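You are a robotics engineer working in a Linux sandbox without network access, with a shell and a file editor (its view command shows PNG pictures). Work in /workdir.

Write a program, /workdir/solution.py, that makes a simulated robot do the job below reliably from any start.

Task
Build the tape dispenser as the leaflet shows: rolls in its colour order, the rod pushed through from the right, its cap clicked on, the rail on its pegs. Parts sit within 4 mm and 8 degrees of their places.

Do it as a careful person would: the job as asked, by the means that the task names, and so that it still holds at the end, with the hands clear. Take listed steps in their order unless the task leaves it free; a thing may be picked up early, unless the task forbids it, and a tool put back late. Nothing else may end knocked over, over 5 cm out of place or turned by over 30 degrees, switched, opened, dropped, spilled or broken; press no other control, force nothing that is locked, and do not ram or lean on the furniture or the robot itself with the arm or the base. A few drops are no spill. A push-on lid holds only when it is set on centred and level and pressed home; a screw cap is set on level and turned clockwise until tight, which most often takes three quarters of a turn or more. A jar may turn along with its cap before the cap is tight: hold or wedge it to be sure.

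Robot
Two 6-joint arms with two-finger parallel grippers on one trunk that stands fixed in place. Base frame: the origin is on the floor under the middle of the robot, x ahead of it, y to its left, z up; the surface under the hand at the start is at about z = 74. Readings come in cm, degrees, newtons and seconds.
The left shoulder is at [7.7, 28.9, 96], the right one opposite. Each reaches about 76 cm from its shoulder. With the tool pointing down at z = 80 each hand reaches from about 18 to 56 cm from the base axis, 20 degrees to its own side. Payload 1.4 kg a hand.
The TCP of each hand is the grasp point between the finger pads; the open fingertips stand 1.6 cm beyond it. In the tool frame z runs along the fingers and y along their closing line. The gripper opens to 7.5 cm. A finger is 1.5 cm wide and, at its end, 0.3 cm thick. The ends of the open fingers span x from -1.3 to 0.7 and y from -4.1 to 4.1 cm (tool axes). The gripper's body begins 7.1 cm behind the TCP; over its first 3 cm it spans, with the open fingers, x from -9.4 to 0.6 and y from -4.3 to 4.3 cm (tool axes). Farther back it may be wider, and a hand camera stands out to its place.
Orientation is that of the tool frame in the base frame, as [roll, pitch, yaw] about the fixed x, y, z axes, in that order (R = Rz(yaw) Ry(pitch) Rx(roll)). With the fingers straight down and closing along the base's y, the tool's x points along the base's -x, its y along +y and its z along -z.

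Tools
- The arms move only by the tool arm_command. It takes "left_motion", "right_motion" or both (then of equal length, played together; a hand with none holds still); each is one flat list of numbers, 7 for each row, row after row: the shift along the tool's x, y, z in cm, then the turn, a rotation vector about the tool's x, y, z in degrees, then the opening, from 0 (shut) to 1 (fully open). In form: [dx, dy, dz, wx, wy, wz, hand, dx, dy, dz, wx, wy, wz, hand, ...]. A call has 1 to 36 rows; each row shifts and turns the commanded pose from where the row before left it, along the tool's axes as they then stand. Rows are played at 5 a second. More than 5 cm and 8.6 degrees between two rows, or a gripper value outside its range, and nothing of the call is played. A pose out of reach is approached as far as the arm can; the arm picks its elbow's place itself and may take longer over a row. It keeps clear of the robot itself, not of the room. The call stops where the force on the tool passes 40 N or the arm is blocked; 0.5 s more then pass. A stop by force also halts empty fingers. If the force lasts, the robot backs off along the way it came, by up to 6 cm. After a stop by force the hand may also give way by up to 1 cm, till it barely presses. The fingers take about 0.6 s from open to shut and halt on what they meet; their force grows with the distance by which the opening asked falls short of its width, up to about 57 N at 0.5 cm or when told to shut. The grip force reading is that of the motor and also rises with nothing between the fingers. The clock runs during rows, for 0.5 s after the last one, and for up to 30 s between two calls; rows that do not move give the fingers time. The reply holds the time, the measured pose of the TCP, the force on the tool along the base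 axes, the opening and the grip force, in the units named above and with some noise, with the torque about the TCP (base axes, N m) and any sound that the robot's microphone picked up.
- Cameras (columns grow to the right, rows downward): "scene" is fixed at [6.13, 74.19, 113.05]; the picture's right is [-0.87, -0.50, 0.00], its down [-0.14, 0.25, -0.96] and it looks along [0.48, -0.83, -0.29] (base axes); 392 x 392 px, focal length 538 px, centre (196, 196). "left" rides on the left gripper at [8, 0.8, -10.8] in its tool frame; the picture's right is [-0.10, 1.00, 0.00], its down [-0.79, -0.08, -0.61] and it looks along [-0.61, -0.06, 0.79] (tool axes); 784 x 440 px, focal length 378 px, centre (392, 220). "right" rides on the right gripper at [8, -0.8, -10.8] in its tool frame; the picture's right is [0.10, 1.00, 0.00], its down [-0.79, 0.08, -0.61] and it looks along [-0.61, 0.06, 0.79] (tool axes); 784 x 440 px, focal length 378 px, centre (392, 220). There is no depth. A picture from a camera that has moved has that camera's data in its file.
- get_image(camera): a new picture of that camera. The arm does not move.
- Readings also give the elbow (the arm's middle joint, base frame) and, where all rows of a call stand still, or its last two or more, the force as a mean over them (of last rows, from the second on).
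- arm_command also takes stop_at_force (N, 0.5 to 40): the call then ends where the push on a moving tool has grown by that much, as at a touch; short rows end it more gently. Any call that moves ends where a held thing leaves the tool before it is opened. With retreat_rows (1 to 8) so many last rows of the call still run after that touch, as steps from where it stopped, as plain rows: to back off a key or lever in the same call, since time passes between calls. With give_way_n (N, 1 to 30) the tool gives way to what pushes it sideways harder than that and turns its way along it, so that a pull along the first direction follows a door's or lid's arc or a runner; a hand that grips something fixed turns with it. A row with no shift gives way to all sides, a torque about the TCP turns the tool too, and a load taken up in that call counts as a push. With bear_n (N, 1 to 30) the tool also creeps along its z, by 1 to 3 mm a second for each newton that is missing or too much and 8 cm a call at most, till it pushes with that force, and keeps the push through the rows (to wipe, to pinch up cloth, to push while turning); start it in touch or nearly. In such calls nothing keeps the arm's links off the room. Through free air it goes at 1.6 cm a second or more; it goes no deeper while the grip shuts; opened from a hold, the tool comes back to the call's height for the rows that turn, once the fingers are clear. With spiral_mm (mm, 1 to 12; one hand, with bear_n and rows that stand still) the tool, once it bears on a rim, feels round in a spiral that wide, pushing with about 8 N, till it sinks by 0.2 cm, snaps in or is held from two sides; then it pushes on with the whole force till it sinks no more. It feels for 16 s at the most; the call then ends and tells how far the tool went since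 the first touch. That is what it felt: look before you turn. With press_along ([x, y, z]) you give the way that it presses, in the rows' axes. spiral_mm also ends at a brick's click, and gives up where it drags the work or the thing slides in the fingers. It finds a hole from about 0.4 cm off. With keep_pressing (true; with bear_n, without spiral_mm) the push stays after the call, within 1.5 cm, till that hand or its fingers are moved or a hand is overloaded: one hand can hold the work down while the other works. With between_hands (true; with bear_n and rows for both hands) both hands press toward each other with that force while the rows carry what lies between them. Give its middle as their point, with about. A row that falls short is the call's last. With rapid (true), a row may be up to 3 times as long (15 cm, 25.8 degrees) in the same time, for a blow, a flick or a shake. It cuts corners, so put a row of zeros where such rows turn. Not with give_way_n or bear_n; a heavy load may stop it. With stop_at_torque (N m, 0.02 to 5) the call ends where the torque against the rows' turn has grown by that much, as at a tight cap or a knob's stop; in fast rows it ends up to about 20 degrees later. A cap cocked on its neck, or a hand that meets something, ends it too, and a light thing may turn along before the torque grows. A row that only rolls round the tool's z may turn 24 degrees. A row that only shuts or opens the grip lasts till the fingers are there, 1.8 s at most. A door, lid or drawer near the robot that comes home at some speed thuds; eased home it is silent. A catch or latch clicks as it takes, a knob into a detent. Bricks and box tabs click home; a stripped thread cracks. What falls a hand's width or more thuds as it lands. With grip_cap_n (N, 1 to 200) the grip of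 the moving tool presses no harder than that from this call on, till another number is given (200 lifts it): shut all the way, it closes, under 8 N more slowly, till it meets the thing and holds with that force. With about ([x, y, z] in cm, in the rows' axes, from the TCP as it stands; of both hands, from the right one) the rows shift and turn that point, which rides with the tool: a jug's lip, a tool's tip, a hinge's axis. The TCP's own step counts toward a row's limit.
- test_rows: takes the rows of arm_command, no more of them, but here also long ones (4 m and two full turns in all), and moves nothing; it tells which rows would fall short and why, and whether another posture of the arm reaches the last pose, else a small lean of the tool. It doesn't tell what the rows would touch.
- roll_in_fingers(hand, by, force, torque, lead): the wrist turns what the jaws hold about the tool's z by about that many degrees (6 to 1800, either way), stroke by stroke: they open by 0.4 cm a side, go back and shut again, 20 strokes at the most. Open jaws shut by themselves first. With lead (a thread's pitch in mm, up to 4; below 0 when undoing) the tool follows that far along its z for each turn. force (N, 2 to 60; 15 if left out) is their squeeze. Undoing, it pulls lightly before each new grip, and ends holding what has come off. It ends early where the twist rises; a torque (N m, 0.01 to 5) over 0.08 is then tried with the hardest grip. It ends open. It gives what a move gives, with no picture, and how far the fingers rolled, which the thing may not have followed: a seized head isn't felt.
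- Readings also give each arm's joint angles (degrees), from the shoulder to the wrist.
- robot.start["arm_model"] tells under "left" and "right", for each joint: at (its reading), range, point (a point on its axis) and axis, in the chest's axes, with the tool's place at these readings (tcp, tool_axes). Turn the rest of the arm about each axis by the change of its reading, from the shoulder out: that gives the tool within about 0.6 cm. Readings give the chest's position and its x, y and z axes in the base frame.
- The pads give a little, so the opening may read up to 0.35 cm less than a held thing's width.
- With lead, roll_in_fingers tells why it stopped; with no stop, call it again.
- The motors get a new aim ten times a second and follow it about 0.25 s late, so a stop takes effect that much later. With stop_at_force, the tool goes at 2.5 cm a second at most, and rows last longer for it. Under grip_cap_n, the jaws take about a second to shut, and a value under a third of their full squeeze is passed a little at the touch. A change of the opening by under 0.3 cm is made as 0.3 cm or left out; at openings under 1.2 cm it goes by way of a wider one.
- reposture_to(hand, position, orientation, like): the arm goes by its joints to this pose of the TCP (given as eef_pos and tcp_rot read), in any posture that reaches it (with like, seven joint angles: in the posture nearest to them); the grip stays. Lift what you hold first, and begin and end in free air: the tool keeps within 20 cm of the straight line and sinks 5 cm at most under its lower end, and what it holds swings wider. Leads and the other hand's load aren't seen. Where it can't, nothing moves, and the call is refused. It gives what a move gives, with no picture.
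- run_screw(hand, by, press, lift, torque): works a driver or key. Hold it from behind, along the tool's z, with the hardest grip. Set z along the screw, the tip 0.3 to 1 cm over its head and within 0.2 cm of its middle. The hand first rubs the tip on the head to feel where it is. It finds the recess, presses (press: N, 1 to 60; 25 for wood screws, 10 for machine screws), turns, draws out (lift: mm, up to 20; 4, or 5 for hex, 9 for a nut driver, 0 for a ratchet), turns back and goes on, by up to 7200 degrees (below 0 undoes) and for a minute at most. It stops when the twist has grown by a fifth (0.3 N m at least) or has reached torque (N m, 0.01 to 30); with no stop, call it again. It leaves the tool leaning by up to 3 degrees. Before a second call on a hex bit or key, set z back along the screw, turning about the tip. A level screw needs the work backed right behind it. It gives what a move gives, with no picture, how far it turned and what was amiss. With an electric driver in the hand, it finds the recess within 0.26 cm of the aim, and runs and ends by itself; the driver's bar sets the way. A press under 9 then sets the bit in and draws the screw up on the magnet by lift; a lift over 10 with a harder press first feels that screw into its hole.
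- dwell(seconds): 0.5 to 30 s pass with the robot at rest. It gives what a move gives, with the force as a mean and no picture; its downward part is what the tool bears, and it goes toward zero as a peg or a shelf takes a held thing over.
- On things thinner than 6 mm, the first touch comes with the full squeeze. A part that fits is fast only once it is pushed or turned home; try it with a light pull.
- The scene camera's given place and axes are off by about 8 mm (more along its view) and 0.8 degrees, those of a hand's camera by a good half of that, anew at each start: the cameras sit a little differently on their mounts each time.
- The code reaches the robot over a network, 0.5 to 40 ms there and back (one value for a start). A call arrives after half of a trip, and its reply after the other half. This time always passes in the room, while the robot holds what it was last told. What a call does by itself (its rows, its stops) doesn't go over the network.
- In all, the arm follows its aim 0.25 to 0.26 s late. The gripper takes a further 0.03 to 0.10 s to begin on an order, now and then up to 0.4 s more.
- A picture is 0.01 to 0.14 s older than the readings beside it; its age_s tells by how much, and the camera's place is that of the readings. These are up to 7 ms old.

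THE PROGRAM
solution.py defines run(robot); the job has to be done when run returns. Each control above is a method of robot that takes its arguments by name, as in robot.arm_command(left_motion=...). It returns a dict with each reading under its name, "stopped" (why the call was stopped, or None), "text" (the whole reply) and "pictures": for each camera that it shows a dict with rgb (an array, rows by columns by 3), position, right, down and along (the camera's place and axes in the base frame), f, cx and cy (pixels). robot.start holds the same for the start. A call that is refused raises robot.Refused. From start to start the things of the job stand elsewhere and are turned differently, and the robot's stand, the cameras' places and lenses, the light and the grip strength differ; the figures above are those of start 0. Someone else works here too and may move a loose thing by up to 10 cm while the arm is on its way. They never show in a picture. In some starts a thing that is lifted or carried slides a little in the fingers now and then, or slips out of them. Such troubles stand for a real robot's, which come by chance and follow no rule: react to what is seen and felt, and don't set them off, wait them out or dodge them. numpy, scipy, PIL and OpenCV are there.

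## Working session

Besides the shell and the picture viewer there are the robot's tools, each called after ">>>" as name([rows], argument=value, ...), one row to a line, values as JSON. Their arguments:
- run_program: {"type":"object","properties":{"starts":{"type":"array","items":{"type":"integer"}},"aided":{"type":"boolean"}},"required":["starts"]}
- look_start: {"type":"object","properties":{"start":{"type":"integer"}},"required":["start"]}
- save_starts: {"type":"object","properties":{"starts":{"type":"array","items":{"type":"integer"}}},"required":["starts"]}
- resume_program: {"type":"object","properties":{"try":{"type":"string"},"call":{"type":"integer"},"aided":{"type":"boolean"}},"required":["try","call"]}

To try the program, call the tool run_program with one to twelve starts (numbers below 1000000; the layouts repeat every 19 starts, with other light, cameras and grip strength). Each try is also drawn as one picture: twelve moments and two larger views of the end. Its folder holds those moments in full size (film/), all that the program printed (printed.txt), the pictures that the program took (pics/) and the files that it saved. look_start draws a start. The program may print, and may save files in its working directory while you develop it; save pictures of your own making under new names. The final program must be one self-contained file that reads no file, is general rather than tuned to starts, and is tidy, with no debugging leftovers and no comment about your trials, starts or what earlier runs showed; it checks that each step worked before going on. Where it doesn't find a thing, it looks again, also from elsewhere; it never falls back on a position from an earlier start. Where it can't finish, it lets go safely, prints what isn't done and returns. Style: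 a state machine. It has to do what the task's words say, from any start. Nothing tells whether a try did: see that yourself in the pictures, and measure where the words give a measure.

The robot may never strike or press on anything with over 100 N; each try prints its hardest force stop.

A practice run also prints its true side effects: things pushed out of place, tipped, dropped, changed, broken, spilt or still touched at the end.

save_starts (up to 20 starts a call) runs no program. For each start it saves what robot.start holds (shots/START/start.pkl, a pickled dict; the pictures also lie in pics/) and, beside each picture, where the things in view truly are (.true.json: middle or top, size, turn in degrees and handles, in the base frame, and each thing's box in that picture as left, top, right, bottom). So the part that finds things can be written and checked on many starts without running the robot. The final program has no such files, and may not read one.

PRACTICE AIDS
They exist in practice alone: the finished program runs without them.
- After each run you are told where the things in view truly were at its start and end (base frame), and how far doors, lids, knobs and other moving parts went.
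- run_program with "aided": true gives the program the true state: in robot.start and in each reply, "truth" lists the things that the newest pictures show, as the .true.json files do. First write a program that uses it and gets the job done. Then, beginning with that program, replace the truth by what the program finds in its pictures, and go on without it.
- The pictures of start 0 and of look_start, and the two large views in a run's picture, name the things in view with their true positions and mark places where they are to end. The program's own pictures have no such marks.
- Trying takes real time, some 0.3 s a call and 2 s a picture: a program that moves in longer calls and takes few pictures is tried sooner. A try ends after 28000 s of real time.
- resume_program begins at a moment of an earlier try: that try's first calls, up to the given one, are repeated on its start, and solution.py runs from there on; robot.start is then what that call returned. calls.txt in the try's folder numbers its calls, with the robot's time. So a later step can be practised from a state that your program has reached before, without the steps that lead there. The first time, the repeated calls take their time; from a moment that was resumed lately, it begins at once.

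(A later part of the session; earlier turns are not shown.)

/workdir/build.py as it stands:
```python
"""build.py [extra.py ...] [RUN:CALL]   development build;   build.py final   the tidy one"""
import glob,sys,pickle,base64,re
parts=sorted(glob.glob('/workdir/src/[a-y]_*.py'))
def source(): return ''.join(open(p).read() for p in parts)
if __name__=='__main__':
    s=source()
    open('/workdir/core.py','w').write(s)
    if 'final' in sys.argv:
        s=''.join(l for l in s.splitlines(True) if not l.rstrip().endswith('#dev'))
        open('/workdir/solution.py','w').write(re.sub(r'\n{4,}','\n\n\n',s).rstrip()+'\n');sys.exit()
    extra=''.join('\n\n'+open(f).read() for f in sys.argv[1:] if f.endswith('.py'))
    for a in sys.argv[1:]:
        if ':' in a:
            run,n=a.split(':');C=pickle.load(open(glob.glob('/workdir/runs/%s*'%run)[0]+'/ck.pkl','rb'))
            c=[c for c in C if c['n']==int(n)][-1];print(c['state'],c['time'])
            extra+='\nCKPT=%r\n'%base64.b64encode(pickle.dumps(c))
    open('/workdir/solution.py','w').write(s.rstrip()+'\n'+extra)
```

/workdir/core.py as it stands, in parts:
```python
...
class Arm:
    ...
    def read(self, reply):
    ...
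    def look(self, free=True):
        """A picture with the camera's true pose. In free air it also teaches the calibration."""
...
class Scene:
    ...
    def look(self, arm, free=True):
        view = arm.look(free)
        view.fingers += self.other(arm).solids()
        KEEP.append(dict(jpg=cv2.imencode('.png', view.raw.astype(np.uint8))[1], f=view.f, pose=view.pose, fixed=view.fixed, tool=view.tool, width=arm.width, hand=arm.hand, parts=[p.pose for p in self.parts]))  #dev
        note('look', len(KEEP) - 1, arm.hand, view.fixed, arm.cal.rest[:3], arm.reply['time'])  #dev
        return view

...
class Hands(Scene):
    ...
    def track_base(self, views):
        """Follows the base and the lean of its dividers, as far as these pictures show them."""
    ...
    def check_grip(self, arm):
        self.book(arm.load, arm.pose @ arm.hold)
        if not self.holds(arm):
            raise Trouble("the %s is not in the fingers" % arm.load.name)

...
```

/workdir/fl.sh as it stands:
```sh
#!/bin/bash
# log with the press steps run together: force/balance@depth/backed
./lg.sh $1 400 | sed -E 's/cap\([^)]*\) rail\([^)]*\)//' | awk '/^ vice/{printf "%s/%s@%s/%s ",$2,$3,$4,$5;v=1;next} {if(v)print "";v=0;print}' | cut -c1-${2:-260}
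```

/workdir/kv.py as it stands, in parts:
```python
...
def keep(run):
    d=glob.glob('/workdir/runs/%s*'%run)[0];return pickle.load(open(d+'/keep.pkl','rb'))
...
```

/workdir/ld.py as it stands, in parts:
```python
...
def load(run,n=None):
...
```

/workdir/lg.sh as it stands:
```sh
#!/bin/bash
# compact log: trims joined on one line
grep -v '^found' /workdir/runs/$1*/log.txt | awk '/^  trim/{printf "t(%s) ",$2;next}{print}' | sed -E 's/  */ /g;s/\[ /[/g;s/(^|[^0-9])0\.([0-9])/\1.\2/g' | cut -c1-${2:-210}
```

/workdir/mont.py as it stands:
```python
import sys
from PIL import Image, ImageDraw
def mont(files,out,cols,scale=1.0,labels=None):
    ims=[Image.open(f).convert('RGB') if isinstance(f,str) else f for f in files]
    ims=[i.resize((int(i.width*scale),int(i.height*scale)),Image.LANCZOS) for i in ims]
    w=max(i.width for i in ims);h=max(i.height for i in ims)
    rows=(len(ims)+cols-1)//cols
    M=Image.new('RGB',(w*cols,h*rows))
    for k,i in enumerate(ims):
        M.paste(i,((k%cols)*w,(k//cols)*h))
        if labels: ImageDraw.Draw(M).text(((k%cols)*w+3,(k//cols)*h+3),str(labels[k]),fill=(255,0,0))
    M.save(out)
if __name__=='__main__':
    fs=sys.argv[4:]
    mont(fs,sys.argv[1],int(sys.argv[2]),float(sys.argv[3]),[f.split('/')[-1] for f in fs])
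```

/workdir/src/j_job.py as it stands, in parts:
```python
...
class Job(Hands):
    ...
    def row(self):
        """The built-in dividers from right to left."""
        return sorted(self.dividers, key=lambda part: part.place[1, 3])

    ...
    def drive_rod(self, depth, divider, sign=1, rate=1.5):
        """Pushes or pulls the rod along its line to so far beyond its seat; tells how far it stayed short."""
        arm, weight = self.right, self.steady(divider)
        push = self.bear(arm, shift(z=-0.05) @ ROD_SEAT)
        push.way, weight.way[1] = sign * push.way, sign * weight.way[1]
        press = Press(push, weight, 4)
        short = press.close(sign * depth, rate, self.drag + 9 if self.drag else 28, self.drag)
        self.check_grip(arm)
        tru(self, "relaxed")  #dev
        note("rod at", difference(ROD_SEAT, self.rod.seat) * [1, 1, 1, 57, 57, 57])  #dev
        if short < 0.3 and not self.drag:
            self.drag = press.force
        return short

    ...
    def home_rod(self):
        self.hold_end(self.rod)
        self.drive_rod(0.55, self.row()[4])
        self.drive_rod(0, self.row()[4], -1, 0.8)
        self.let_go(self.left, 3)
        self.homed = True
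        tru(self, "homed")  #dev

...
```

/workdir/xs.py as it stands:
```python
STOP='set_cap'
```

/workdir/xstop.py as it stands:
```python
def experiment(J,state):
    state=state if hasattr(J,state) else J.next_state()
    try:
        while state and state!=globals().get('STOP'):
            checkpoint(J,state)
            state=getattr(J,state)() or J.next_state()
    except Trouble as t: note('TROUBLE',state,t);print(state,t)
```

```bash
cd /workdir && ./fl.sh 046 330
```

```text
== take_rod call 250 t 489.40
chose rod right .50 .25
look 0 right True [.01 .07 .19] 497.00
relocate rod [.01 -.02 .01 .03 0. -.03] 1.00 89
at grasp [.15 -0. .16 -.13 -.2 -.29]
gripped 2.27 57.00 [.02 -.03 -.01 .05 .1 -.43]
lifted 2.27 [.08 -.01 -.17 -.02 .28 -0. ] [11.1, -1.7, -1.7]
look 1 right True [-.1 -.04 -.03] 509.40
hold [-.16 .29 .22 .64 0. .91] .86 124 [.02 .08 .1 2.2 0. .26]
look 2 left True [.02 -.01 -.02] 517.20
relocate rod [-.04 -.15 -.31 -2.25 -.02 -.03] .93 226
at grasp [-.13 -.07 -.01 .02 .28 -.11]
gripped .88 57.10 [-.04 -.09 -.17 -.19 .03 .01]
look 3 right True [0. -.07 -.02] 529.00
relocate rod [-.11 -.03 -.03 -.28 0. -.18] .84 180
at grasp [-.04 -.05 -.06 .04 -.15 .42]
gripped 2.24 57.40 [-.05 -.09 -.08 .05 -.15 .33]
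== aim_rod call 274 t 538.10
look 4 right True [-.01 .03 -.02] 539.40
look 5 left True [-.01 .01 -.09] 544.80
hold [.11 -.03 -.14 -.46 -0. -.23] .88 316 [.02 .03 .02 .08 0. .08]
track [.01 .01 .23] .91 34 -.9/.94 4.9/.78 5.1/.98 5.2/.71 5.2/.81 5.2/.88
poise [.05 -1.12 -.05 -.08 -1.12 .28]
t(.81) look 6 right True [-.04 .01 -.04] 547.50
look 7 left True [-.02 0. -.07] 544.80
hold [-0. .02 -.01 -.01 0. .06] .89 321 [.02 .04 .02 .08 0. .07]
track [-.01 0. .07] .91 35 -.8/.95 5.2/.75 5.1/1.00 5.0/.58 5.2/.79 5.2/.98
poise [.02 -.33 -.1 .05 -.33 .08]
TRUE poised [31.7, .5] -90.00 (-.0 -.2 .0/5) (-.0 -.3 .0/5) (-.0 -.3 .0/5) (-.0 -.3 .0/5) (-.1 -.3 .0/5) (-.2 .0 .0/1) rod(.2 -20.9 -.1/90)  rolls -.3 -.3 -.3 -.3 .2
== push_rod call 283 t 547.50
look 8 left True [-.06 .02 -.03] 549.60
track [-.02 -0. -.08] .75 24 -1.0/1.00 5.0/.77 5.0/.96 5.1/.67 5.3/.73 5.2/.95
at grasp [-.03 -.09 .1 .02 .12 -.01]
gripped .40 56.70 [-.04 -.06 -.05 -.07 .13 .08]
TRUE steady [31.7, .5] -90.00 (-.0 .1 .0/0) (-.0 -.2 .0/5) (-.0 -.3 .0/5) (-.0 -.3 .0/5) (-.1 -.3 .0/5) (-.2 .0 .0/1) rod(.2 -20.8 -.1/91)  rolls -.2 -.2 -.3 -.3 .2
.0/4.0@-20.42/.00 .2/4.0@-19.73/.00 .0/4.0@-19.14/.00 .0/4.0@-18.70/.00 .4/4.0@-18.65/.00 1.8/4.0@-18.64/.00 3.2/4.0@-18.63/.00 4.6/4.0@-18.63/.00 6.0/4.0@-18.63/.00 7.4/4.0@-18.61/.00 8.8/4.0@-18.58/.00 10.1/4.0@-18.49/.00 11.4/4.0@-18.44/.00 12.7/4.0@-18.29/.00 13.7/4.0@-18.00/.00 14.4/4.0@-17.46/.00 14.5/4.0@-17.09/.00 
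pressed 16 steps 14.5 N short -.16 False
TRUE end [31.7, .5] -90.00 (-.0 .2 .0/0) (-.0 -.2 .0/4) (-.0 -.2 .0/5) (-.0 -.2 .0/5) (-.1 -.2 .0/5) (-.2 .0 .0/0) rod(.1 -17.0 -.2/89)  rolls -.1 -.2 -.2 -.2 .3
9.7/2.7@-17.06/.00 4.8/1.3@-17.01/.00 .0/.0@-17.04/.00 
TRUE relaxed [31.7, .5] -90.00 (-.0 .2 .0/0) (-.0 -.2 .0/4) (-.0 -.2 .0/5) (-.0 -.2 .0/5) (-.1 -.2 .0/5) (-.2 .0 .0/0) rod(.1 -17.0 -.2/89)  rolls -.1 -.2 -.2 -.2 .3
rod at [-.05 -17.04 -.24 -.27 .07 -.04]
== push_rod call 314 t 577.40
.0/4.0@-16.99/.00 6.6/4.0@-17.04/.00 10.0/4.0@-17.01/.00 11.9/4.0@-16.65/.00 12.4/4.0@-16.38/.00 13.2/4.0@-16.03/.00 13.7/4.0@-15.57/.00 14.1/4.0@-14.42/.00 12.7/4.0@-13.52/.00 
pressed 8 steps 12.7 N short -.31 False
TRUE end [31.7, .6] -90.00 (-.0 .1 .0/0) (-.0 .6 .2/11) (-.0 .3 .0/7) (-.0 .2 .0/5) (-.1 .2 .0/5) (-.2 -.1 .0/0) rod(.1 -13.6 .0/90)  rolls -.2 .5 .3 .2 .2
8.5/2.7@-13.50/.00 4.2/1.3@-13.49/.00 .0/.0@-13.52/.00 
TRUE relaxed [31.7, .6] -89.00 (-.1 .0 .0/0) (-.1 .5 .2/10) (-.0 .3 .0/5) (.0 .2 .0/5) (-.0 .1 .0/5) (-.1 -.1 .0/0) rod(-.1 -13.6 .0/89)  rolls -.2 .4 .2 .2 .1
rod at [-.08 -13.52 -.13 -.24 .08 -.08]
== push_rod call 330 t 591.00
look 9 left True [-.08 -.02 -.08] 596.00
track [.01 .01 -.25] .89 45 2.5/.63 -5.3/.86 -9.6/.95 -5.0/.83 .0/.97 -2.1/.80
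at grasp [.15 -.01 .09 .22 -.01 -0. ]
gripped .42 56.80 [.12 .14 -.27 .39 -.01 .03]
TRUE steady [31.6, .7] -89.00 (-.1 -.1 .0/2) (.0 .1 .0/0) (.1 .3 .0/5) (.1 .3 .0/5) (.1 .1 .0/4) (.0 -.1 .0/0) rod(-.0 -14.0 -.2/90)  rolls -.1 .2 .2 .3 .1
.0/4.0@-13.51/.00 7.2/4.0@-13.47/.00 9.7/4.0@-13.48/.00 11.9/4.0@-13.44/.00 13.2/4.0@-13.36/.00 14.4/4.0@-12.96/.00 14.8/4.0@-12.43/.00 15.0/4.0@-11.72/.00 14.7/4.0@-10.58/.00 13.4/4.0@-9.92/.00 
pressed 9 steps 13.4 N short -.49 False
TRUE end [31.7, .7] -89.00 (-.1 .0 .0/0) (-.1 .0 .0/1) (-.0 .6 .1/11) (.0 .4 .0/6) (-.0 .2 .0/4) (-.1 .0 .0/0) rod(-.2 -10.1 .0/90)  rolls .2 .3 .6 .3 .1
8.9/2.7@-9.88/.00 4.5/1.3@-9.87/.00 .0/.0@-9.88/.00 
TRUE relaxed [31.7, .7] -89.00 (-.1 .0 .0/0) (-.1 .0 .0/0) (-.0 .6 .2/9) (.0 .3 .0/5) (-.0 .2 .0/4) (-.1 .0 .0/0) rod(-.2 -10.1 .0/89)  rolls .2 .3 .5 .3 .1
rod at [-.04 -9.88 -.1 -.34 -.18 -.21]
== push_rod call 357 t 615.70
look 10 left True [-.05 -.03 -.04] 620.60
track [-.01 .14 .09] 1.00 52 -.4/.98 -9.4/.83 .2/.90 -5.4/.68 -.1/.90 -4.2/1.00
at grasp [.12 .07 -.01 -.07 .02 .21]
gripped .40 57.00 [.14 .16 -.01 .03 .03 .39]
TRUE steady [31.7, .8] -89.00 (-.0 .0 .0/0) (.0 .0 .0/0) (-.0 .1 .1/0) (.0 .3 .0/5) (-.0 .1 .0/4) (-.1 -.1 .0/0) rod(-.1 -10.6 -.1/89)  rolls .1 .2 .2 .3 .1
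.0/4.0@-10.31/.00 10.7/4.0@-10.37/.00 12.1/4.0@-10.00/.00 12.6/4.0@-9.71/.00 13.3/4.0@-9.12/.00 13.3/4.0@-8.50/.00 13.3/4.0@-7.80/.00 13.0/4.0@-7.02/.00 12.6/4.0@-6.75/.00 
pressed 8 steps 12.6 N short -.24 False
TRUE end [31.7, .8] -89.00 (-.0 .0 .0/0) (-.1 .0 .0/0) (-.0 .1 .0/0) (-.1 .6 .1/11) (-.0 .3 .0/6) (-.0 .2 .0/4) rod(-.1 -6.9 .0/89)  rolls .1 .3 .2 .6 .2
8.4/2.7@-6.68/.00 4.2/1.3@-6.70/.00 .0/.0@-6.71/.00 
TRUE relaxed [31.7, .8] -89.00 (-.0 .0 .0/0) (-.1 .0 .0/0) (-.0 .1 .0/0) (-.1 .5 .1/9) (-.0 .2 .0/5) (-.0 .2 .0/4) rod(-.1 -7.0 .0/89)  rolls .2 .2 .3 .5 .2
rod at [-.05 -6.71 -.11 -.12 -.08 .1 ]
== push_rod call 383 t 639.20
look 11 left True [-.02 -.02 -.02] 644.10
track [.01 .06 .17] .97 58 -4.6/.99 -.2/.93 -.0/.92 -9.2/.95 -.1/.98 -5.5/.93
at grasp [-0. .02 -.07 -.13 -0. .02]
gripped .42 57.40 [.02 .16 -.13 .34 -.17 .27]
TRUE steady [31.7, 1.0] -89.00 (-.0 .2 .0/3) (.0 .0 .0/0) (-.0 -.0 .0/0) (.0 -.0 .0/0) (-.0 .2 .0/5) (-.0 .2 .0/5) rod(-.0 -7.5 -.1/89)  rolls .1 .2 .2 .2 .1
.0/4.0@-6.91/.00 8.9/4.0@-6.68/.00 9.7/4.0@-6.60/.00 11.7/4.0@-6.56/.00 13.0/4.0@-6.50/.00 14.3/4.0@-6.13/.00 14.8/4.0@-4.96/.00 13.4/4.0@-3.56/.00 
pressed 7 steps 13.4 N short -.01 False
TRUE end [31.7, 1.0] -89.00 (-.0 .6 .2/11) (-.1 .4 .1/7) (-.0 .2 .0/3) (.0 -.0 .0/1) (-.0 .2 .0/5) (-.0 .2 .0/5) rod(-.1 -3.9 .1/91)  rolls .6 .4 .1 .2 .1
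8.9/2.7@-3.46/.00 4.5/1.3@-3.45/.00 .0/.0@-3.51/.00 
TRUE relaxed [31.7, 1.0] -89.00 (-.0 .5 .2/9) (-.1 .3 .0/5) (-.0 .2 .0/2) (.0 -.0 .0/0) (-.0 .1 .0/4) (-.0 .2 .0/5) rod(-.1 -3.9 .0/90)  rolls .5 .3 .1 .2 .2
rod at [.03 -3.51 .12 -.03 0. -.14]
== home_rod call 408 t 661.50
look 12 left True [-0. -.06 -.04] 666.50
track [.02 .15 .36] .99 72 -4.9/1.00 -2.5/.98 -5.0/.86 -.0/.95 -8.3/.79 -3.9/.96
at grasp [.02 .11 .01 -.03 .04 .36]
gripped .40 56.90 [.02 .09 -.14 .06 .24 .39]
TRUE steady [31.7, 1.0] -89.00 (-.0 .5 .1/9) (-.1 .3 .0/5) (-.0 .2 .0/2) (.0 -.0 .0/0) (-.0 .1 .0/0) (-.0 .2 .0/5) rod(-.1 -3.9 -.1/90)  rolls .5 .3 .1 .2 .2
.0/4.0@-3.67/.00 7.3/4.0@-3.54/.00 9.2/4.0@-3.44/.00 11.2/4.0@-2.79/.00 11.0/4.0@-2.23/.00 11.1/4.0@-1.62/.00 11.1/4.0@-1.11/.00 11.3/4.0@-.37/.00 10.9/4.0@.06/.00 11.5/4.0@.75/.00 
pressed 9 steps 11.5 N short -.20 False
TRUE end [31.7, 1.0] -89.00 (-.0 .6 .2/10) (.0 .6 .1/10) (-.0 .4 .0/6) (-.1 .3 .0/4) (-.0 -.0 .0/0) (-.0 .3 .0/5) rod(.0 .5 .0/90)  rolls .6 .6 .3 .2 .2
7.7/2.7@.77/.00 3.8/1.3@.77/.00 .0/.0@.75/.00 
TRUE relaxed [31.7, 1.1] -89.00 (-.0 .5 .1/9) (.0 .5 .0/9) (-.0 .3 .0/5) (-.1 .2 .0/4) (-.0 -.0 .0/0) (-.0 .2 .0/5) rod(-.0 .3 .0/90)  rolls .4 .4 .2 .1 .1
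rod at [-.06 .75 .04 -.1 .04 .07]
.0/4.0@-.27/.00 1.5/4.0@.20/.00 
pressed 1 steps 1.5 N short -.20 False
TRUE end [31.7, 1.1] -89.00 (-.0 .2 .0/4) (.0 .2 .0/5) (-.0 .3 .0/5) (-.1 .2 .0/4) (-.0 -.0 .0/0) (-.1 -.1 .0/0) rod(-.0 -.5 -.1/90)  rolls .2 .2 .2 .1 .1
.0/.0@.19/.00 
TRUE relaxed [31.7, 1.1] -89.00 (-.0 .2 .0/4) (.0 .2 .0/5) (-.0 .3 .0/5) (-.1 .2 .0/4) (-.0 -.0 .0/0) (-.1 -.1 .0/0) rod(-.0 -.5 -.1/90)  rolls .2 .2 .2 .1 .1
rod at [.11 -.19 -.01 .18 -.14 -.03]
TRUE homed [31.7, 1.1] -89.00 (-.0 .2 .0/4) (.0 .2 .0/5) (-.0 .3 .0/5) (-.1 .2 .0/4) (-.0 -.0 .0/0) (-.1 -.1 .0/0) rod(-.0 -.5 -.1/90)  rolls .2 .2 .2 .1 .1
== end call 447 t 692.90
```

```bash
cd /workdir && python3 - <<'E'
p='src/j_job.py';s=open(p).read()
s=s.replace('''self.drag + 9 if self.drag else 28, self.drag)
        self.check_grip(arm)
''','''self.drag + 9 if self.drag else 28, self.drag * (sign > 0))
        self.track_base([self.look(hand, free=False) for hand in self.arms])
        self.check_grip(arm)
''')
s=s.replace("self.drive_rod(0, self.row()[4], -1, 0.8)","self.drive_rod(0.25, self.row()[4], -1, 0.8)")
open(p,'w').write(s)
E
echo "STOP=None" > xs.py; python3 build.py xdev.py xstop.py xs.py 046_start0:408
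```

```text
home_rod 661.5
```

>>> resume_program(try="046_start0", call=408, aided=true)

```text
start 0: the program ran to its end; ended at 796 s after 134 calls; force stops 0; side effects: none; picture: runs/047_start0/film.png
truly, at the start (base frame, cm): dispenser base middle [50.5, 1.6, 76.8], turned -95.0 degrees; divider middle [48.8, 33.8, 78.5], turned -89.0 degrees; divider middle [48.9, 29.8, 78.5], turned -89.0 degrees; divider middle [48.9, 25.8, 78.5], turned -89.0 degrees; divider middle [49.0, 21.8, 78.5], turned -89.0 degrees; divider middle [49.0, 17.8, 78.5], turned -89.0 degrees; divider middle [49.0, 13.8, 78.5], turned -89.0 degrees; washi tape middle [36.0, -32.1, 77.2], turned -176.0 degrees; washi tape middle [36.1, -43.3, 77.2], turned -176.0 degrees; washi tape middle [35.9, -20.9, 77.2], turned -176.0 degrees; washi tape middle [36.0, -37.7, 77.2], turned -176.0 degrees; washi tape middle [35.9, -26.5, 77.2], turned -176.0 degrees; dispenser rod middle [54.0, -31.4, 76.2], turned -96.0 degrees; front rail middle [37.8, 2.1, 76.3], turned 106.0 degrees; end cap middle [36.0, 17.6, 76.2], turned -89.0 degrees; blue project board middle [41.2, -4.8, 75.1], turned -89.0 degrees
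truly, at the end (base frame, cm): dispenser base middle [31.7, 1.0, 76.8], turned -89.0 degrees; divider middle [32.7, 9.6, 80.0], turned 91.0 degrees; divider middle [32.7, 6.1, 80.0], turned -89.0 degrees; divider middle [32.9, 2.9, 80.0], turned -89.0 degrees; divider middle [32.9, -0.5, 80.0], turned -89.0 degrees; divider middle [32.9, -3.8, 80.0], turned -89.0 degrees; divider middle [33.0, -7.2, 80.0], turned -89.0 degrees; washi tape middle [32.8, 8.1, 79.8], turned 1.0 degrees; washi tape middle [32.8, 4.6, 79.8], turned 1.0 degrees; washi tape middle [32.9, 1.3, 79.8], turned 1.0 degrees; washi tape middle [32.9, -2.1, 79.8], turned 1.0 degrees; washi tape middle [33.0, -5.5, 79.8], turned 1.0 degrees; dispenser rod middle [33.0, 0.7, 79.8], turned 2.0 degrees; front rail middle [28.1, 1.0, 79.0], turned 91.0 degrees; end cap middle [32.8, 11.0, 79.8], turned 2.0 degrees; blue project board middle [41.2, -4.7, 75.1], turned -89.0 degrees
set_rail the rail does not sit in its place
```

```bash
cd /workdir && ./fl.sh 047 330
```

```text
== home_rod call 408 t 661.60
look 0 left True [-.03 -.07 -.03] 667.00
track [.02 .15 .36] .97 72 -5.0/.82 -2.4/.97 -4.8/.82 .1/.95 -8.2/.76 -3.8/.98
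at grasp [.05 .02 .03 .19 .12 -.21]
gripped .42 56.70 [.03 .06 -.17 -.08 .1 -.16]
TRUE steady [31.7, 1.0] -89.00 (-.0 .5 .1/9) (-.1 .3 .0/5) (-.0 .2 .0/2) (.0 -.0 .0/0) (-.0 -.0 .0/1) (-.0 .2 .0/5) rod(-.1 -4.0 -.1/90)  rolls .5 .3 .1 .2 .2
.0/4.0@-3.66/.00 7.2/4.0@-3.63/.00 9.7/4.0@-3.57/.00 11.6/4.0@-2.95/.00 11.5/4.0@-2.22/.00 11.2/4.0@-1.63/.00 11.2/4.0@-1.14/.00 11.5/4.0@-.22/.00 10.7/4.0@.19/.00 11.4/4.0@.71/.00 
pressed 9 steps 11.4 N short -.16 False
TRUE end [31.7, 1.0] -89.00 (-.0 .6 .2/10) (.0 .6 .1/10) (-.0 .4 .0/5) (.0 .3 .0/4) (-.0 -.0 .0/0) (-.0 .3 .0/5) rod(.0 .4 .0/90)  rolls .5 .5 .3 .2 .2
7.6/2.7@.74/.00 3.8/1.3@.74/.00 .0/.0@.73/.00 
look 1 left True [-.05 -.09 -.02] 686.80
look 2 right True [-.04 -.27 -.04] 686.80
track [-0. .05 -.12] .91 163 -5.4/.99 -5.8/.78 -8.4/.80 -3.9/.95 -8.7/.80 .1/.85
TRUE relaxed [31.7, 1.0] -89.00 (-.0 .5 .1/9) (.0 .5 .0/9) (-.0 .4 .0/5) (.0 .3 .0/4) (-.0 -.0 .0/0) (-.0 .3 .0/5) rod(-.1 .4 .0/90)  rolls .5 .5 .3 .2 .2
rod at [-.06 .4 -.07 -.71 .18 .05]
.0/4.0@-.15/.00 
pressed 0 steps .0 N short -.10 False
TRUE end [31.7, 1.0] -89.00 (-.0 .4 .0/5) (.0 .4 .0/6) (-.0 .4 .0/5) (.0 .3 .0/4) (-.0 .1 .0/0) (-.1 .2 .0/4) rod(-.1 .3 .0/90)  rolls .4 .4 .3 .2 .2
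.0/.0@-.15/.00 
look 3 left True [-.04 -.06 -.05] 689.60
look 4 right True [-.14 -.15 -.03] 689.60
track [-0. -.01 .01] .83 187 -3.6/.84 -5.2/.78 -6.1/.80 -3.9/.95 -5.7/.85 -.1/.88
TRUE relaxed [31.7, 1.0] -89.00 (-.0 .4 .0/5) (.0 .4 .0/6) (-.0 .4 .0/5) (.0 .3 .0/4) (-.0 .1 .0/0) (-.1 .2 .0/4) rod(-.1 .3 .0/90)  rolls .3 .4 .3 .2 .2
rod at [-.05 .28 -.01 .05 -.16 .24]
TRUE homed [31.7, 1.0] -89.00 (-.0 .4 .0/5) (.0 .4 .0/6) (-.0 .4 .0/5) (.0 .3 .0/4) (-.0 .1 .0/1) (-.1 .2 .1/3) rod(-.1 .3 .0/89)  rolls .3 .4 .3 .2 .2
== set_cap call 450 t 693.10
chose cap left .00 .00
look 5 left True [-.08 -.11 .01] 700.30
relocate cap [0. .07 .01 0. 0. .65] .75 91
at grasp [-.06 .11 -0. -.01 .39 .28]
gripped 2.31 45.50 [.07 .2 -.14 .18 0. .29]
lifted 2.31 [.04 .08 -.07 -.15 -.08 .23] [-.7, 2.0, -2.7]
look 6 left True [-.05 -.08 -.02] 708.60
hold [.01 -.14 .21 -.99 -.01 .21] .78 55 [.04 .15 .19 3.44 0. 1.26]
track [-.01 -.15 .07] .98 42 -.6/.92 -3.7/.00 2.5/.50 .8/.93 .1/.79 1.3/.96
poise [.04 2.65 .67]
t(1.18) t(.85) look 7 left True [-.05 -.05 -.02] 713.50
hold [0. -.01 0. .09 0. -.05] .78 55 [.04 .16 .2 3.35 0. 1.25]
track [-.01 -.03 -.07] .98 51 -1.3/.96 2.2/.59 .2/.83 -2.2/.96 -2.2/.83 -.7/.60
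poise [.05 -.03 -.05]
TRUE poised [31.7, 1.0] -89.00 (-.0 .4 .0/5) (-.1 .4 .0/6) (-.0 .3 .0/5) (.0 .3 .0/4) (-.1 -.0 .0/0) (-.1 .1 .0/3) rod(-.1 .2 .0/89)  rolls .2
.0/-.2@-1.80/.11 .1/-.4@-1.27/.11 .2/-.5@-.70/.11 .3/-.7@-.16/.09 
pressed 3 steps .3 N short -.13 False
TRUE end [31.7, 1.0] -89.00 (-.0 .3 .0/5) (-.1 .3 .0/5) (-.0 .3 .0/5) (.0 .3 .0/4) (-.1 -.0 .0/0) (-.1 .0 .0/0) rod(-.1 .2 -.1/90)  rolls .2
.0/-.1@-.20/.09 
look 8 left True [-.06 -.09 -.02] 719.40
look 9 right True [-.12 -.18 -.04] 719.40
track [.01 .07 .08] .88 169 -.3/1.00 -4.0/.00 .3/.77 -2.3/1.00 -9.0/.87 -.7/1.00
TRUE relaxed [31.7, 1.0] -89.00 (-.0 .3 .0/5) (-.1 .3 .0/5) (-.0 .3 .0/5) (.0 .3 .0/4) (-.1 -.0 .0/0) (-.1 .0 .0/0) rod(-.1 .2 -.1/90)  rolls .2
== click_cap call 474 t 719.40
.0/.1@-.00/-.03 1.2/.2@.06/-.07 2.4/.3@.08/-.07 3.7/.4@.10/-.07 4.9/.5@.13/-.09 6.2/.7@.19/-.11 7.4/.9@.21/-.11 8.7/1.1@.22/-.12 10.0/1.3@.22/-.12 11.3/1.5@.20/-.12 12.7/1.6@.23/-.12 
pressed 10 steps 12.7 N short 1.39 True
TRUE end [31.7, 1.0] -89.00 (-.0 .3 .0/5) (-.1 .3 .0/5) (-.0 .3 .0/5) (.0 .3 .0/4) (-.1 -.0 .0/0) (-.1 .0 .0/0) rod(-.1 -.0 -.2/90)  rolls .2
8.5/1.2@.24/-.09 4.2/.6@.22/-.02 .0/.0@.19/-.02 
look 10 left True [-.02 -.01 -.05] 735.80
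look 11 right True [-.06 -.24 -.04] 735.80
track [0. .09 -0. ] .86 184 1.4/1.00 -4.2/.00 .9/.73 -1.9/1.00 -7.2/.96 1.1/1.00
TRUE relaxed [31.7, 1.0] -89.00 (-.0 .3 .0/5) (-.1 .3 .0/5) (-.0 .3 .0/5) (.0 .3 .0/4) (-.1 -.0 .0/0) (-.1 .0 .0/0) rod(.1 .1 -.2/90)  rolls .2
== set_rail call 494 t 735.80
TRUE free [31.7, 1.0] -89.00 (-.0 .3 .0/5) (-.1 .3 .0/5) (-.0 .3 .0/5) (.0 .3 .0/3) (-.1 -.0 .0/0) (-.1 .0 .0/0) rod(.1 .1 -.2/90)  rolls .2
chose rail left .17 .17
look 12 left True [-.08 -.09 -.07] 751.60
relocate rail [0. -.01 0. 0. 0. .06] 1.00 104
at grasp [.13 -.09 .03 0. .08 -.04]
gripped 1.32 35.70 [.06 -.09 -.07 -.09 -.02 -.02]
lifted 1.32 [.1 -.08 .03 -.06 -.15 -.03] [.3, -.1, -4.2]
look 13 left True [-.18 .01 .13] 765.00
look 14 right True [.05 -.09 .11] 768.40
hold [.09 -.18 .01 .31 -.32 -.12] .94 167 [.02 .06 .03 .28 .45 .11]
track [.05 .09 -.37] .93 164 .0/.00 -3.6/.76 -3.6/.91 -2.9/.92 -4.2/.94 1.0/.86
poise [-1.88 -.1 1.37 -1.97 -.1 1.47]
t(4.51) t(2.27) t(1.75) t(.54) look 15 left True [-.01 .02 -.09] 778.30
look 16 right True [-.01 -.1 .07] 768.40
hold [-.07 .13 .18 .29 -.21 .27] .94 163 [.02 .05 .03 .27 .41 .11]
track [-.05 0. .31] .84 134 .0/.00 -3.3/.73 -4.0/.83 -2.3/.98 -5.1/.98 .8/.96
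poise [.21 .12 -.02 .2 .12 .02]
t(.55) look 17 left True [-.02 -.03 -.08] 781.00
look 18 right True [-.02 -.08 .05] 768.40
hold [.01 -.02 -.04 -.31 .64 -.24] .96 164 [.01 .05 .03 .26 .42 .1 ]
track [-0. .03 0. ] .84 148 .0/.00 -3.0/.70 -4.0/.88 -2.6/.98 -5.0/.94 1.0/.95
poise [-.1 -.05 -.02 .02 -.05 -.08]
TRUE poised [31.7, 1.0] -89.00 (-.0 .3 .0/5) (-.1 .3 .0/5) (-.0 .3 .0/5) (.0 .3 .0/3) (-.1 -.0 .0/0) (-.1 .0 .0/0) rod(.1 .1 -.2/90)  rolls .3 .3 .3 .2 .2
guided [.01 -.07 -0. -.39 .37 -.19] None
TRUE down [31.7, 1.0] -89.00 (-.0 .3 .0/5) (-.1 .3 .0/5) (-.0 .3 .0/5) (.0 .3 .0/3) (-.1 -.0 .0/0) (-.1 .0 .0/0) rod(.1 .1 -.2/90)  rolls .3 .3 .3 .2 .2
.0/.0@-.13/.00 1.8/.0@-.12/.00 3.6/.0@-.15/.00 5.6/.0@-.17/.00 7.5/.0@-.21/.00 9.5/.0@-.23/.00 
pressed 5 steps 9.5 N short .73 False
TRUE end [31.7, 1.0] -89.00 (-.0 .3 .0/5) (-.1 .3 .0/4) (-.0 .3 .0/4) (.0 .2 .0/2) (-.1 -.0 .0/0) (-.1 .0 .0/0) rod(.1 -.0 -.2/90)  rolls .3 .3 .3 .2 .2
4.7/.0@-.20/.00 .0/.0@-.17/.00 
look 19 left True [-.04 -.02 -.1 ] 796.10
look 20 right True [-.07 -.09 -0. ] 768.40
track [-.01 -0. .05] .68 195 .0/.00 -2.4/.66 -3.2/.87 -.8/.95 -4.8/.94 1.0/.76
seated rail [-.03 -.04 -.63 -.15 -.05 .08] .92 125
TROUBLE set_rail the rail does not sit in its place
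== end call 542 t 796.10
```

```bash
cd /workdir && python3 kv.py 047 2 0.9 17 18 19 20
```

```text
(no output)
```

View /workdir/v/a.png

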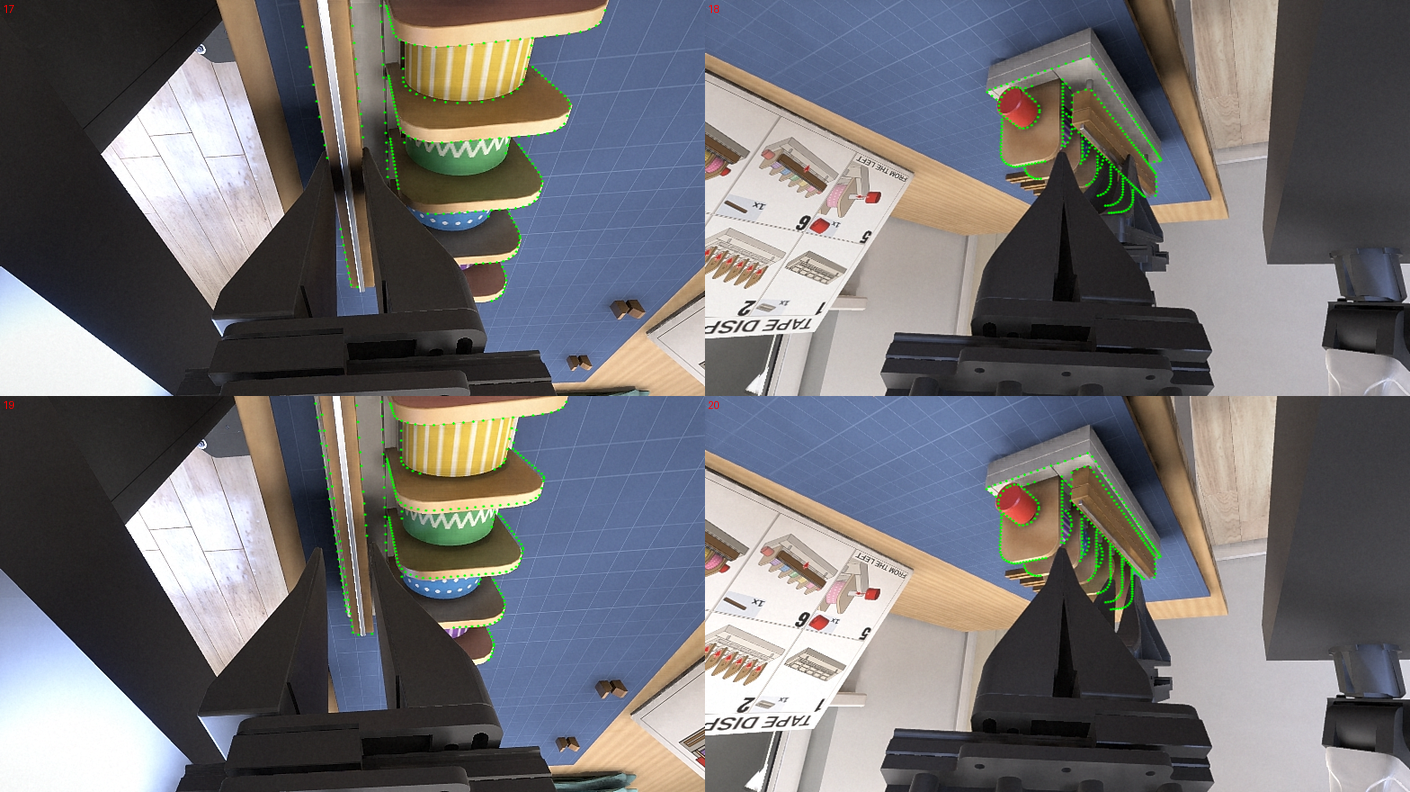

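```bash
cd /workdir && cat kv.py dbg.py; python3 - <<'E'
from dbg import *
K=pickle.load(open('/workdir/runs/047_start0/keep.pkl','rb'))
ims=[cv2.imdecode(K[i]['jpg'],1)[20:210,370:540] for i in (18,20)]
cv2.imwrite('v/a.png',cv2.resize(np.hstack(ims)[...,::-1],None,fx=4,fy=4,interpolation=cv2.INTER_CUBIC))
E
```

```text
from dbg import *
import sys,glob
class R: start=pickle.load(open('/workdir/shots/0/start.pkl','rb'))
def keep(run):
    d=glob.glob('/workdir/runs/%s*'%run)[0];return pickle.load(open(d+'/keep.pkl','rb'))
def kview(k):
    v=View(dict(rgb=cv2.imdecode(k['jpg'],1),f=k['f'],cx=392,cy=220,right=[1,0,0],down=[0,1,0],along=[0,0,1],position=[0,0,0]))
    v.stand(k['tool'],inverse(k['tool'])@k['pose'],k['width']);v.fixed=k['fixed'];return v
def scene(k):
    S=Scene(R)
    for p,T in zip(S.parts,k['parts']): p.pose=T
    return S
def draw(k,zoom=1,crop=None,S=None):
    v=kview(k);S=S or scene(k)
    im=cv2.resize(v.raw.astype(np.uint8),None,fx=zoom,fy=zoom,interpolation=cv2.INTER_CUBIC)
    for p in S.parts:
        if p.pose is None: continue
        pts,n,o=p.shape.edges(v,p.pose,S.bodies([p]))
        for q in v.project(apply(p.pose,pts))[::2 if zoom<2 else 1]: cv2.circle(im,(int(round((q[0]*zoom-.5)*16)),int(round((q[1]*zoom-.5)*16))),12,(0,255,0),-1,cv2.LINE_AA,4)
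    if crop: im=im[int(crop[1]*zoom):int(crop[3]*zoom),int(crop[0]*zoom):int(crop[2]*zoom)]
    return Image.fromarray(im)
if __name__=='__main__':
    K=keep(sys.argv[1]);raw='raw' in sys.argv;idx=[int(a) for a in sys.argv[4:] if a!='raw']
    mont([Image.fromarray(kview(K[i]).raw.astype(np.uint8)) if raw else draw(K[i]) for i in idx],'/workdir/v/a.png',int(sys.argv[2]),float(sys.argv[3]),idx)
from core import *
from PIL import Image
from mont import mont
import pickle,json
np.set_printoptions(precision=2,suppress=True,linewidth=200)
def rpy(a): return (spin(Z,a[2])@spin(Y,a[1])@spin(X,a[0]))[:3,:3]
def overlay(view,items,zoom=2,crop=None,others=(),pad=25):
    im=cv2.resize(view.raw.astype(np.uint8),None,fx=zoom,fy=zoom,interpolation=cv2.INTER_CUBIC)
    allp=[]
    for shape,pose in items:
        p,n,o=shape.edges(view,pose,others)
        if not len(p): continue
        uv=view.project(apply(pose,p));allp.append(uv)
        off,sc=edge_candidates(view,shape.colours,uv,n,o,4)
        val=(sc*np.exp(-.5*(off/1.2)**2)).max(1)
        for q,w in zip(uv,val):
            cv2.circle(im,(int(round((q[0]*zoom-.5)*16)),int(round((q[1]*zoom-.5)*16))),20,(0,255,0) if w>0.2 else (255,0,255),-1,cv2.LINE_AA,4)
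    if crop is True and allp:
        a=np.vstack(allp);lo=np.maximum(a.min(0)-pad,0);hi=a.max(0)+pad;crop=(*lo,*hi)
    if crop is not None and crop is not True:
        x0,y0,x1,y1=[int(c*zoom) for c in crop];im=im[y0:y1,x0:x1]
    return Image.fromarray(im)
def finger_shape(width,outer,inner,tip):
    b=[]
    for s in (1,-1):
        o=np.array(outer)*[1,s,1]+[0,s*width/2,0];i=np.array(inner)*[1,s,1]+[0,s*width/2,0];t=np.array(tip)*[1,s,1]+[0,s*width/2,0]
        b+= [(o[::-s],X),(i[::s],-s*Y),(t[::s],X)]
    return Shape('dark',[box((0,.1),(0,.1),(-30,-29))],borders=b,spacing=0.15)
```

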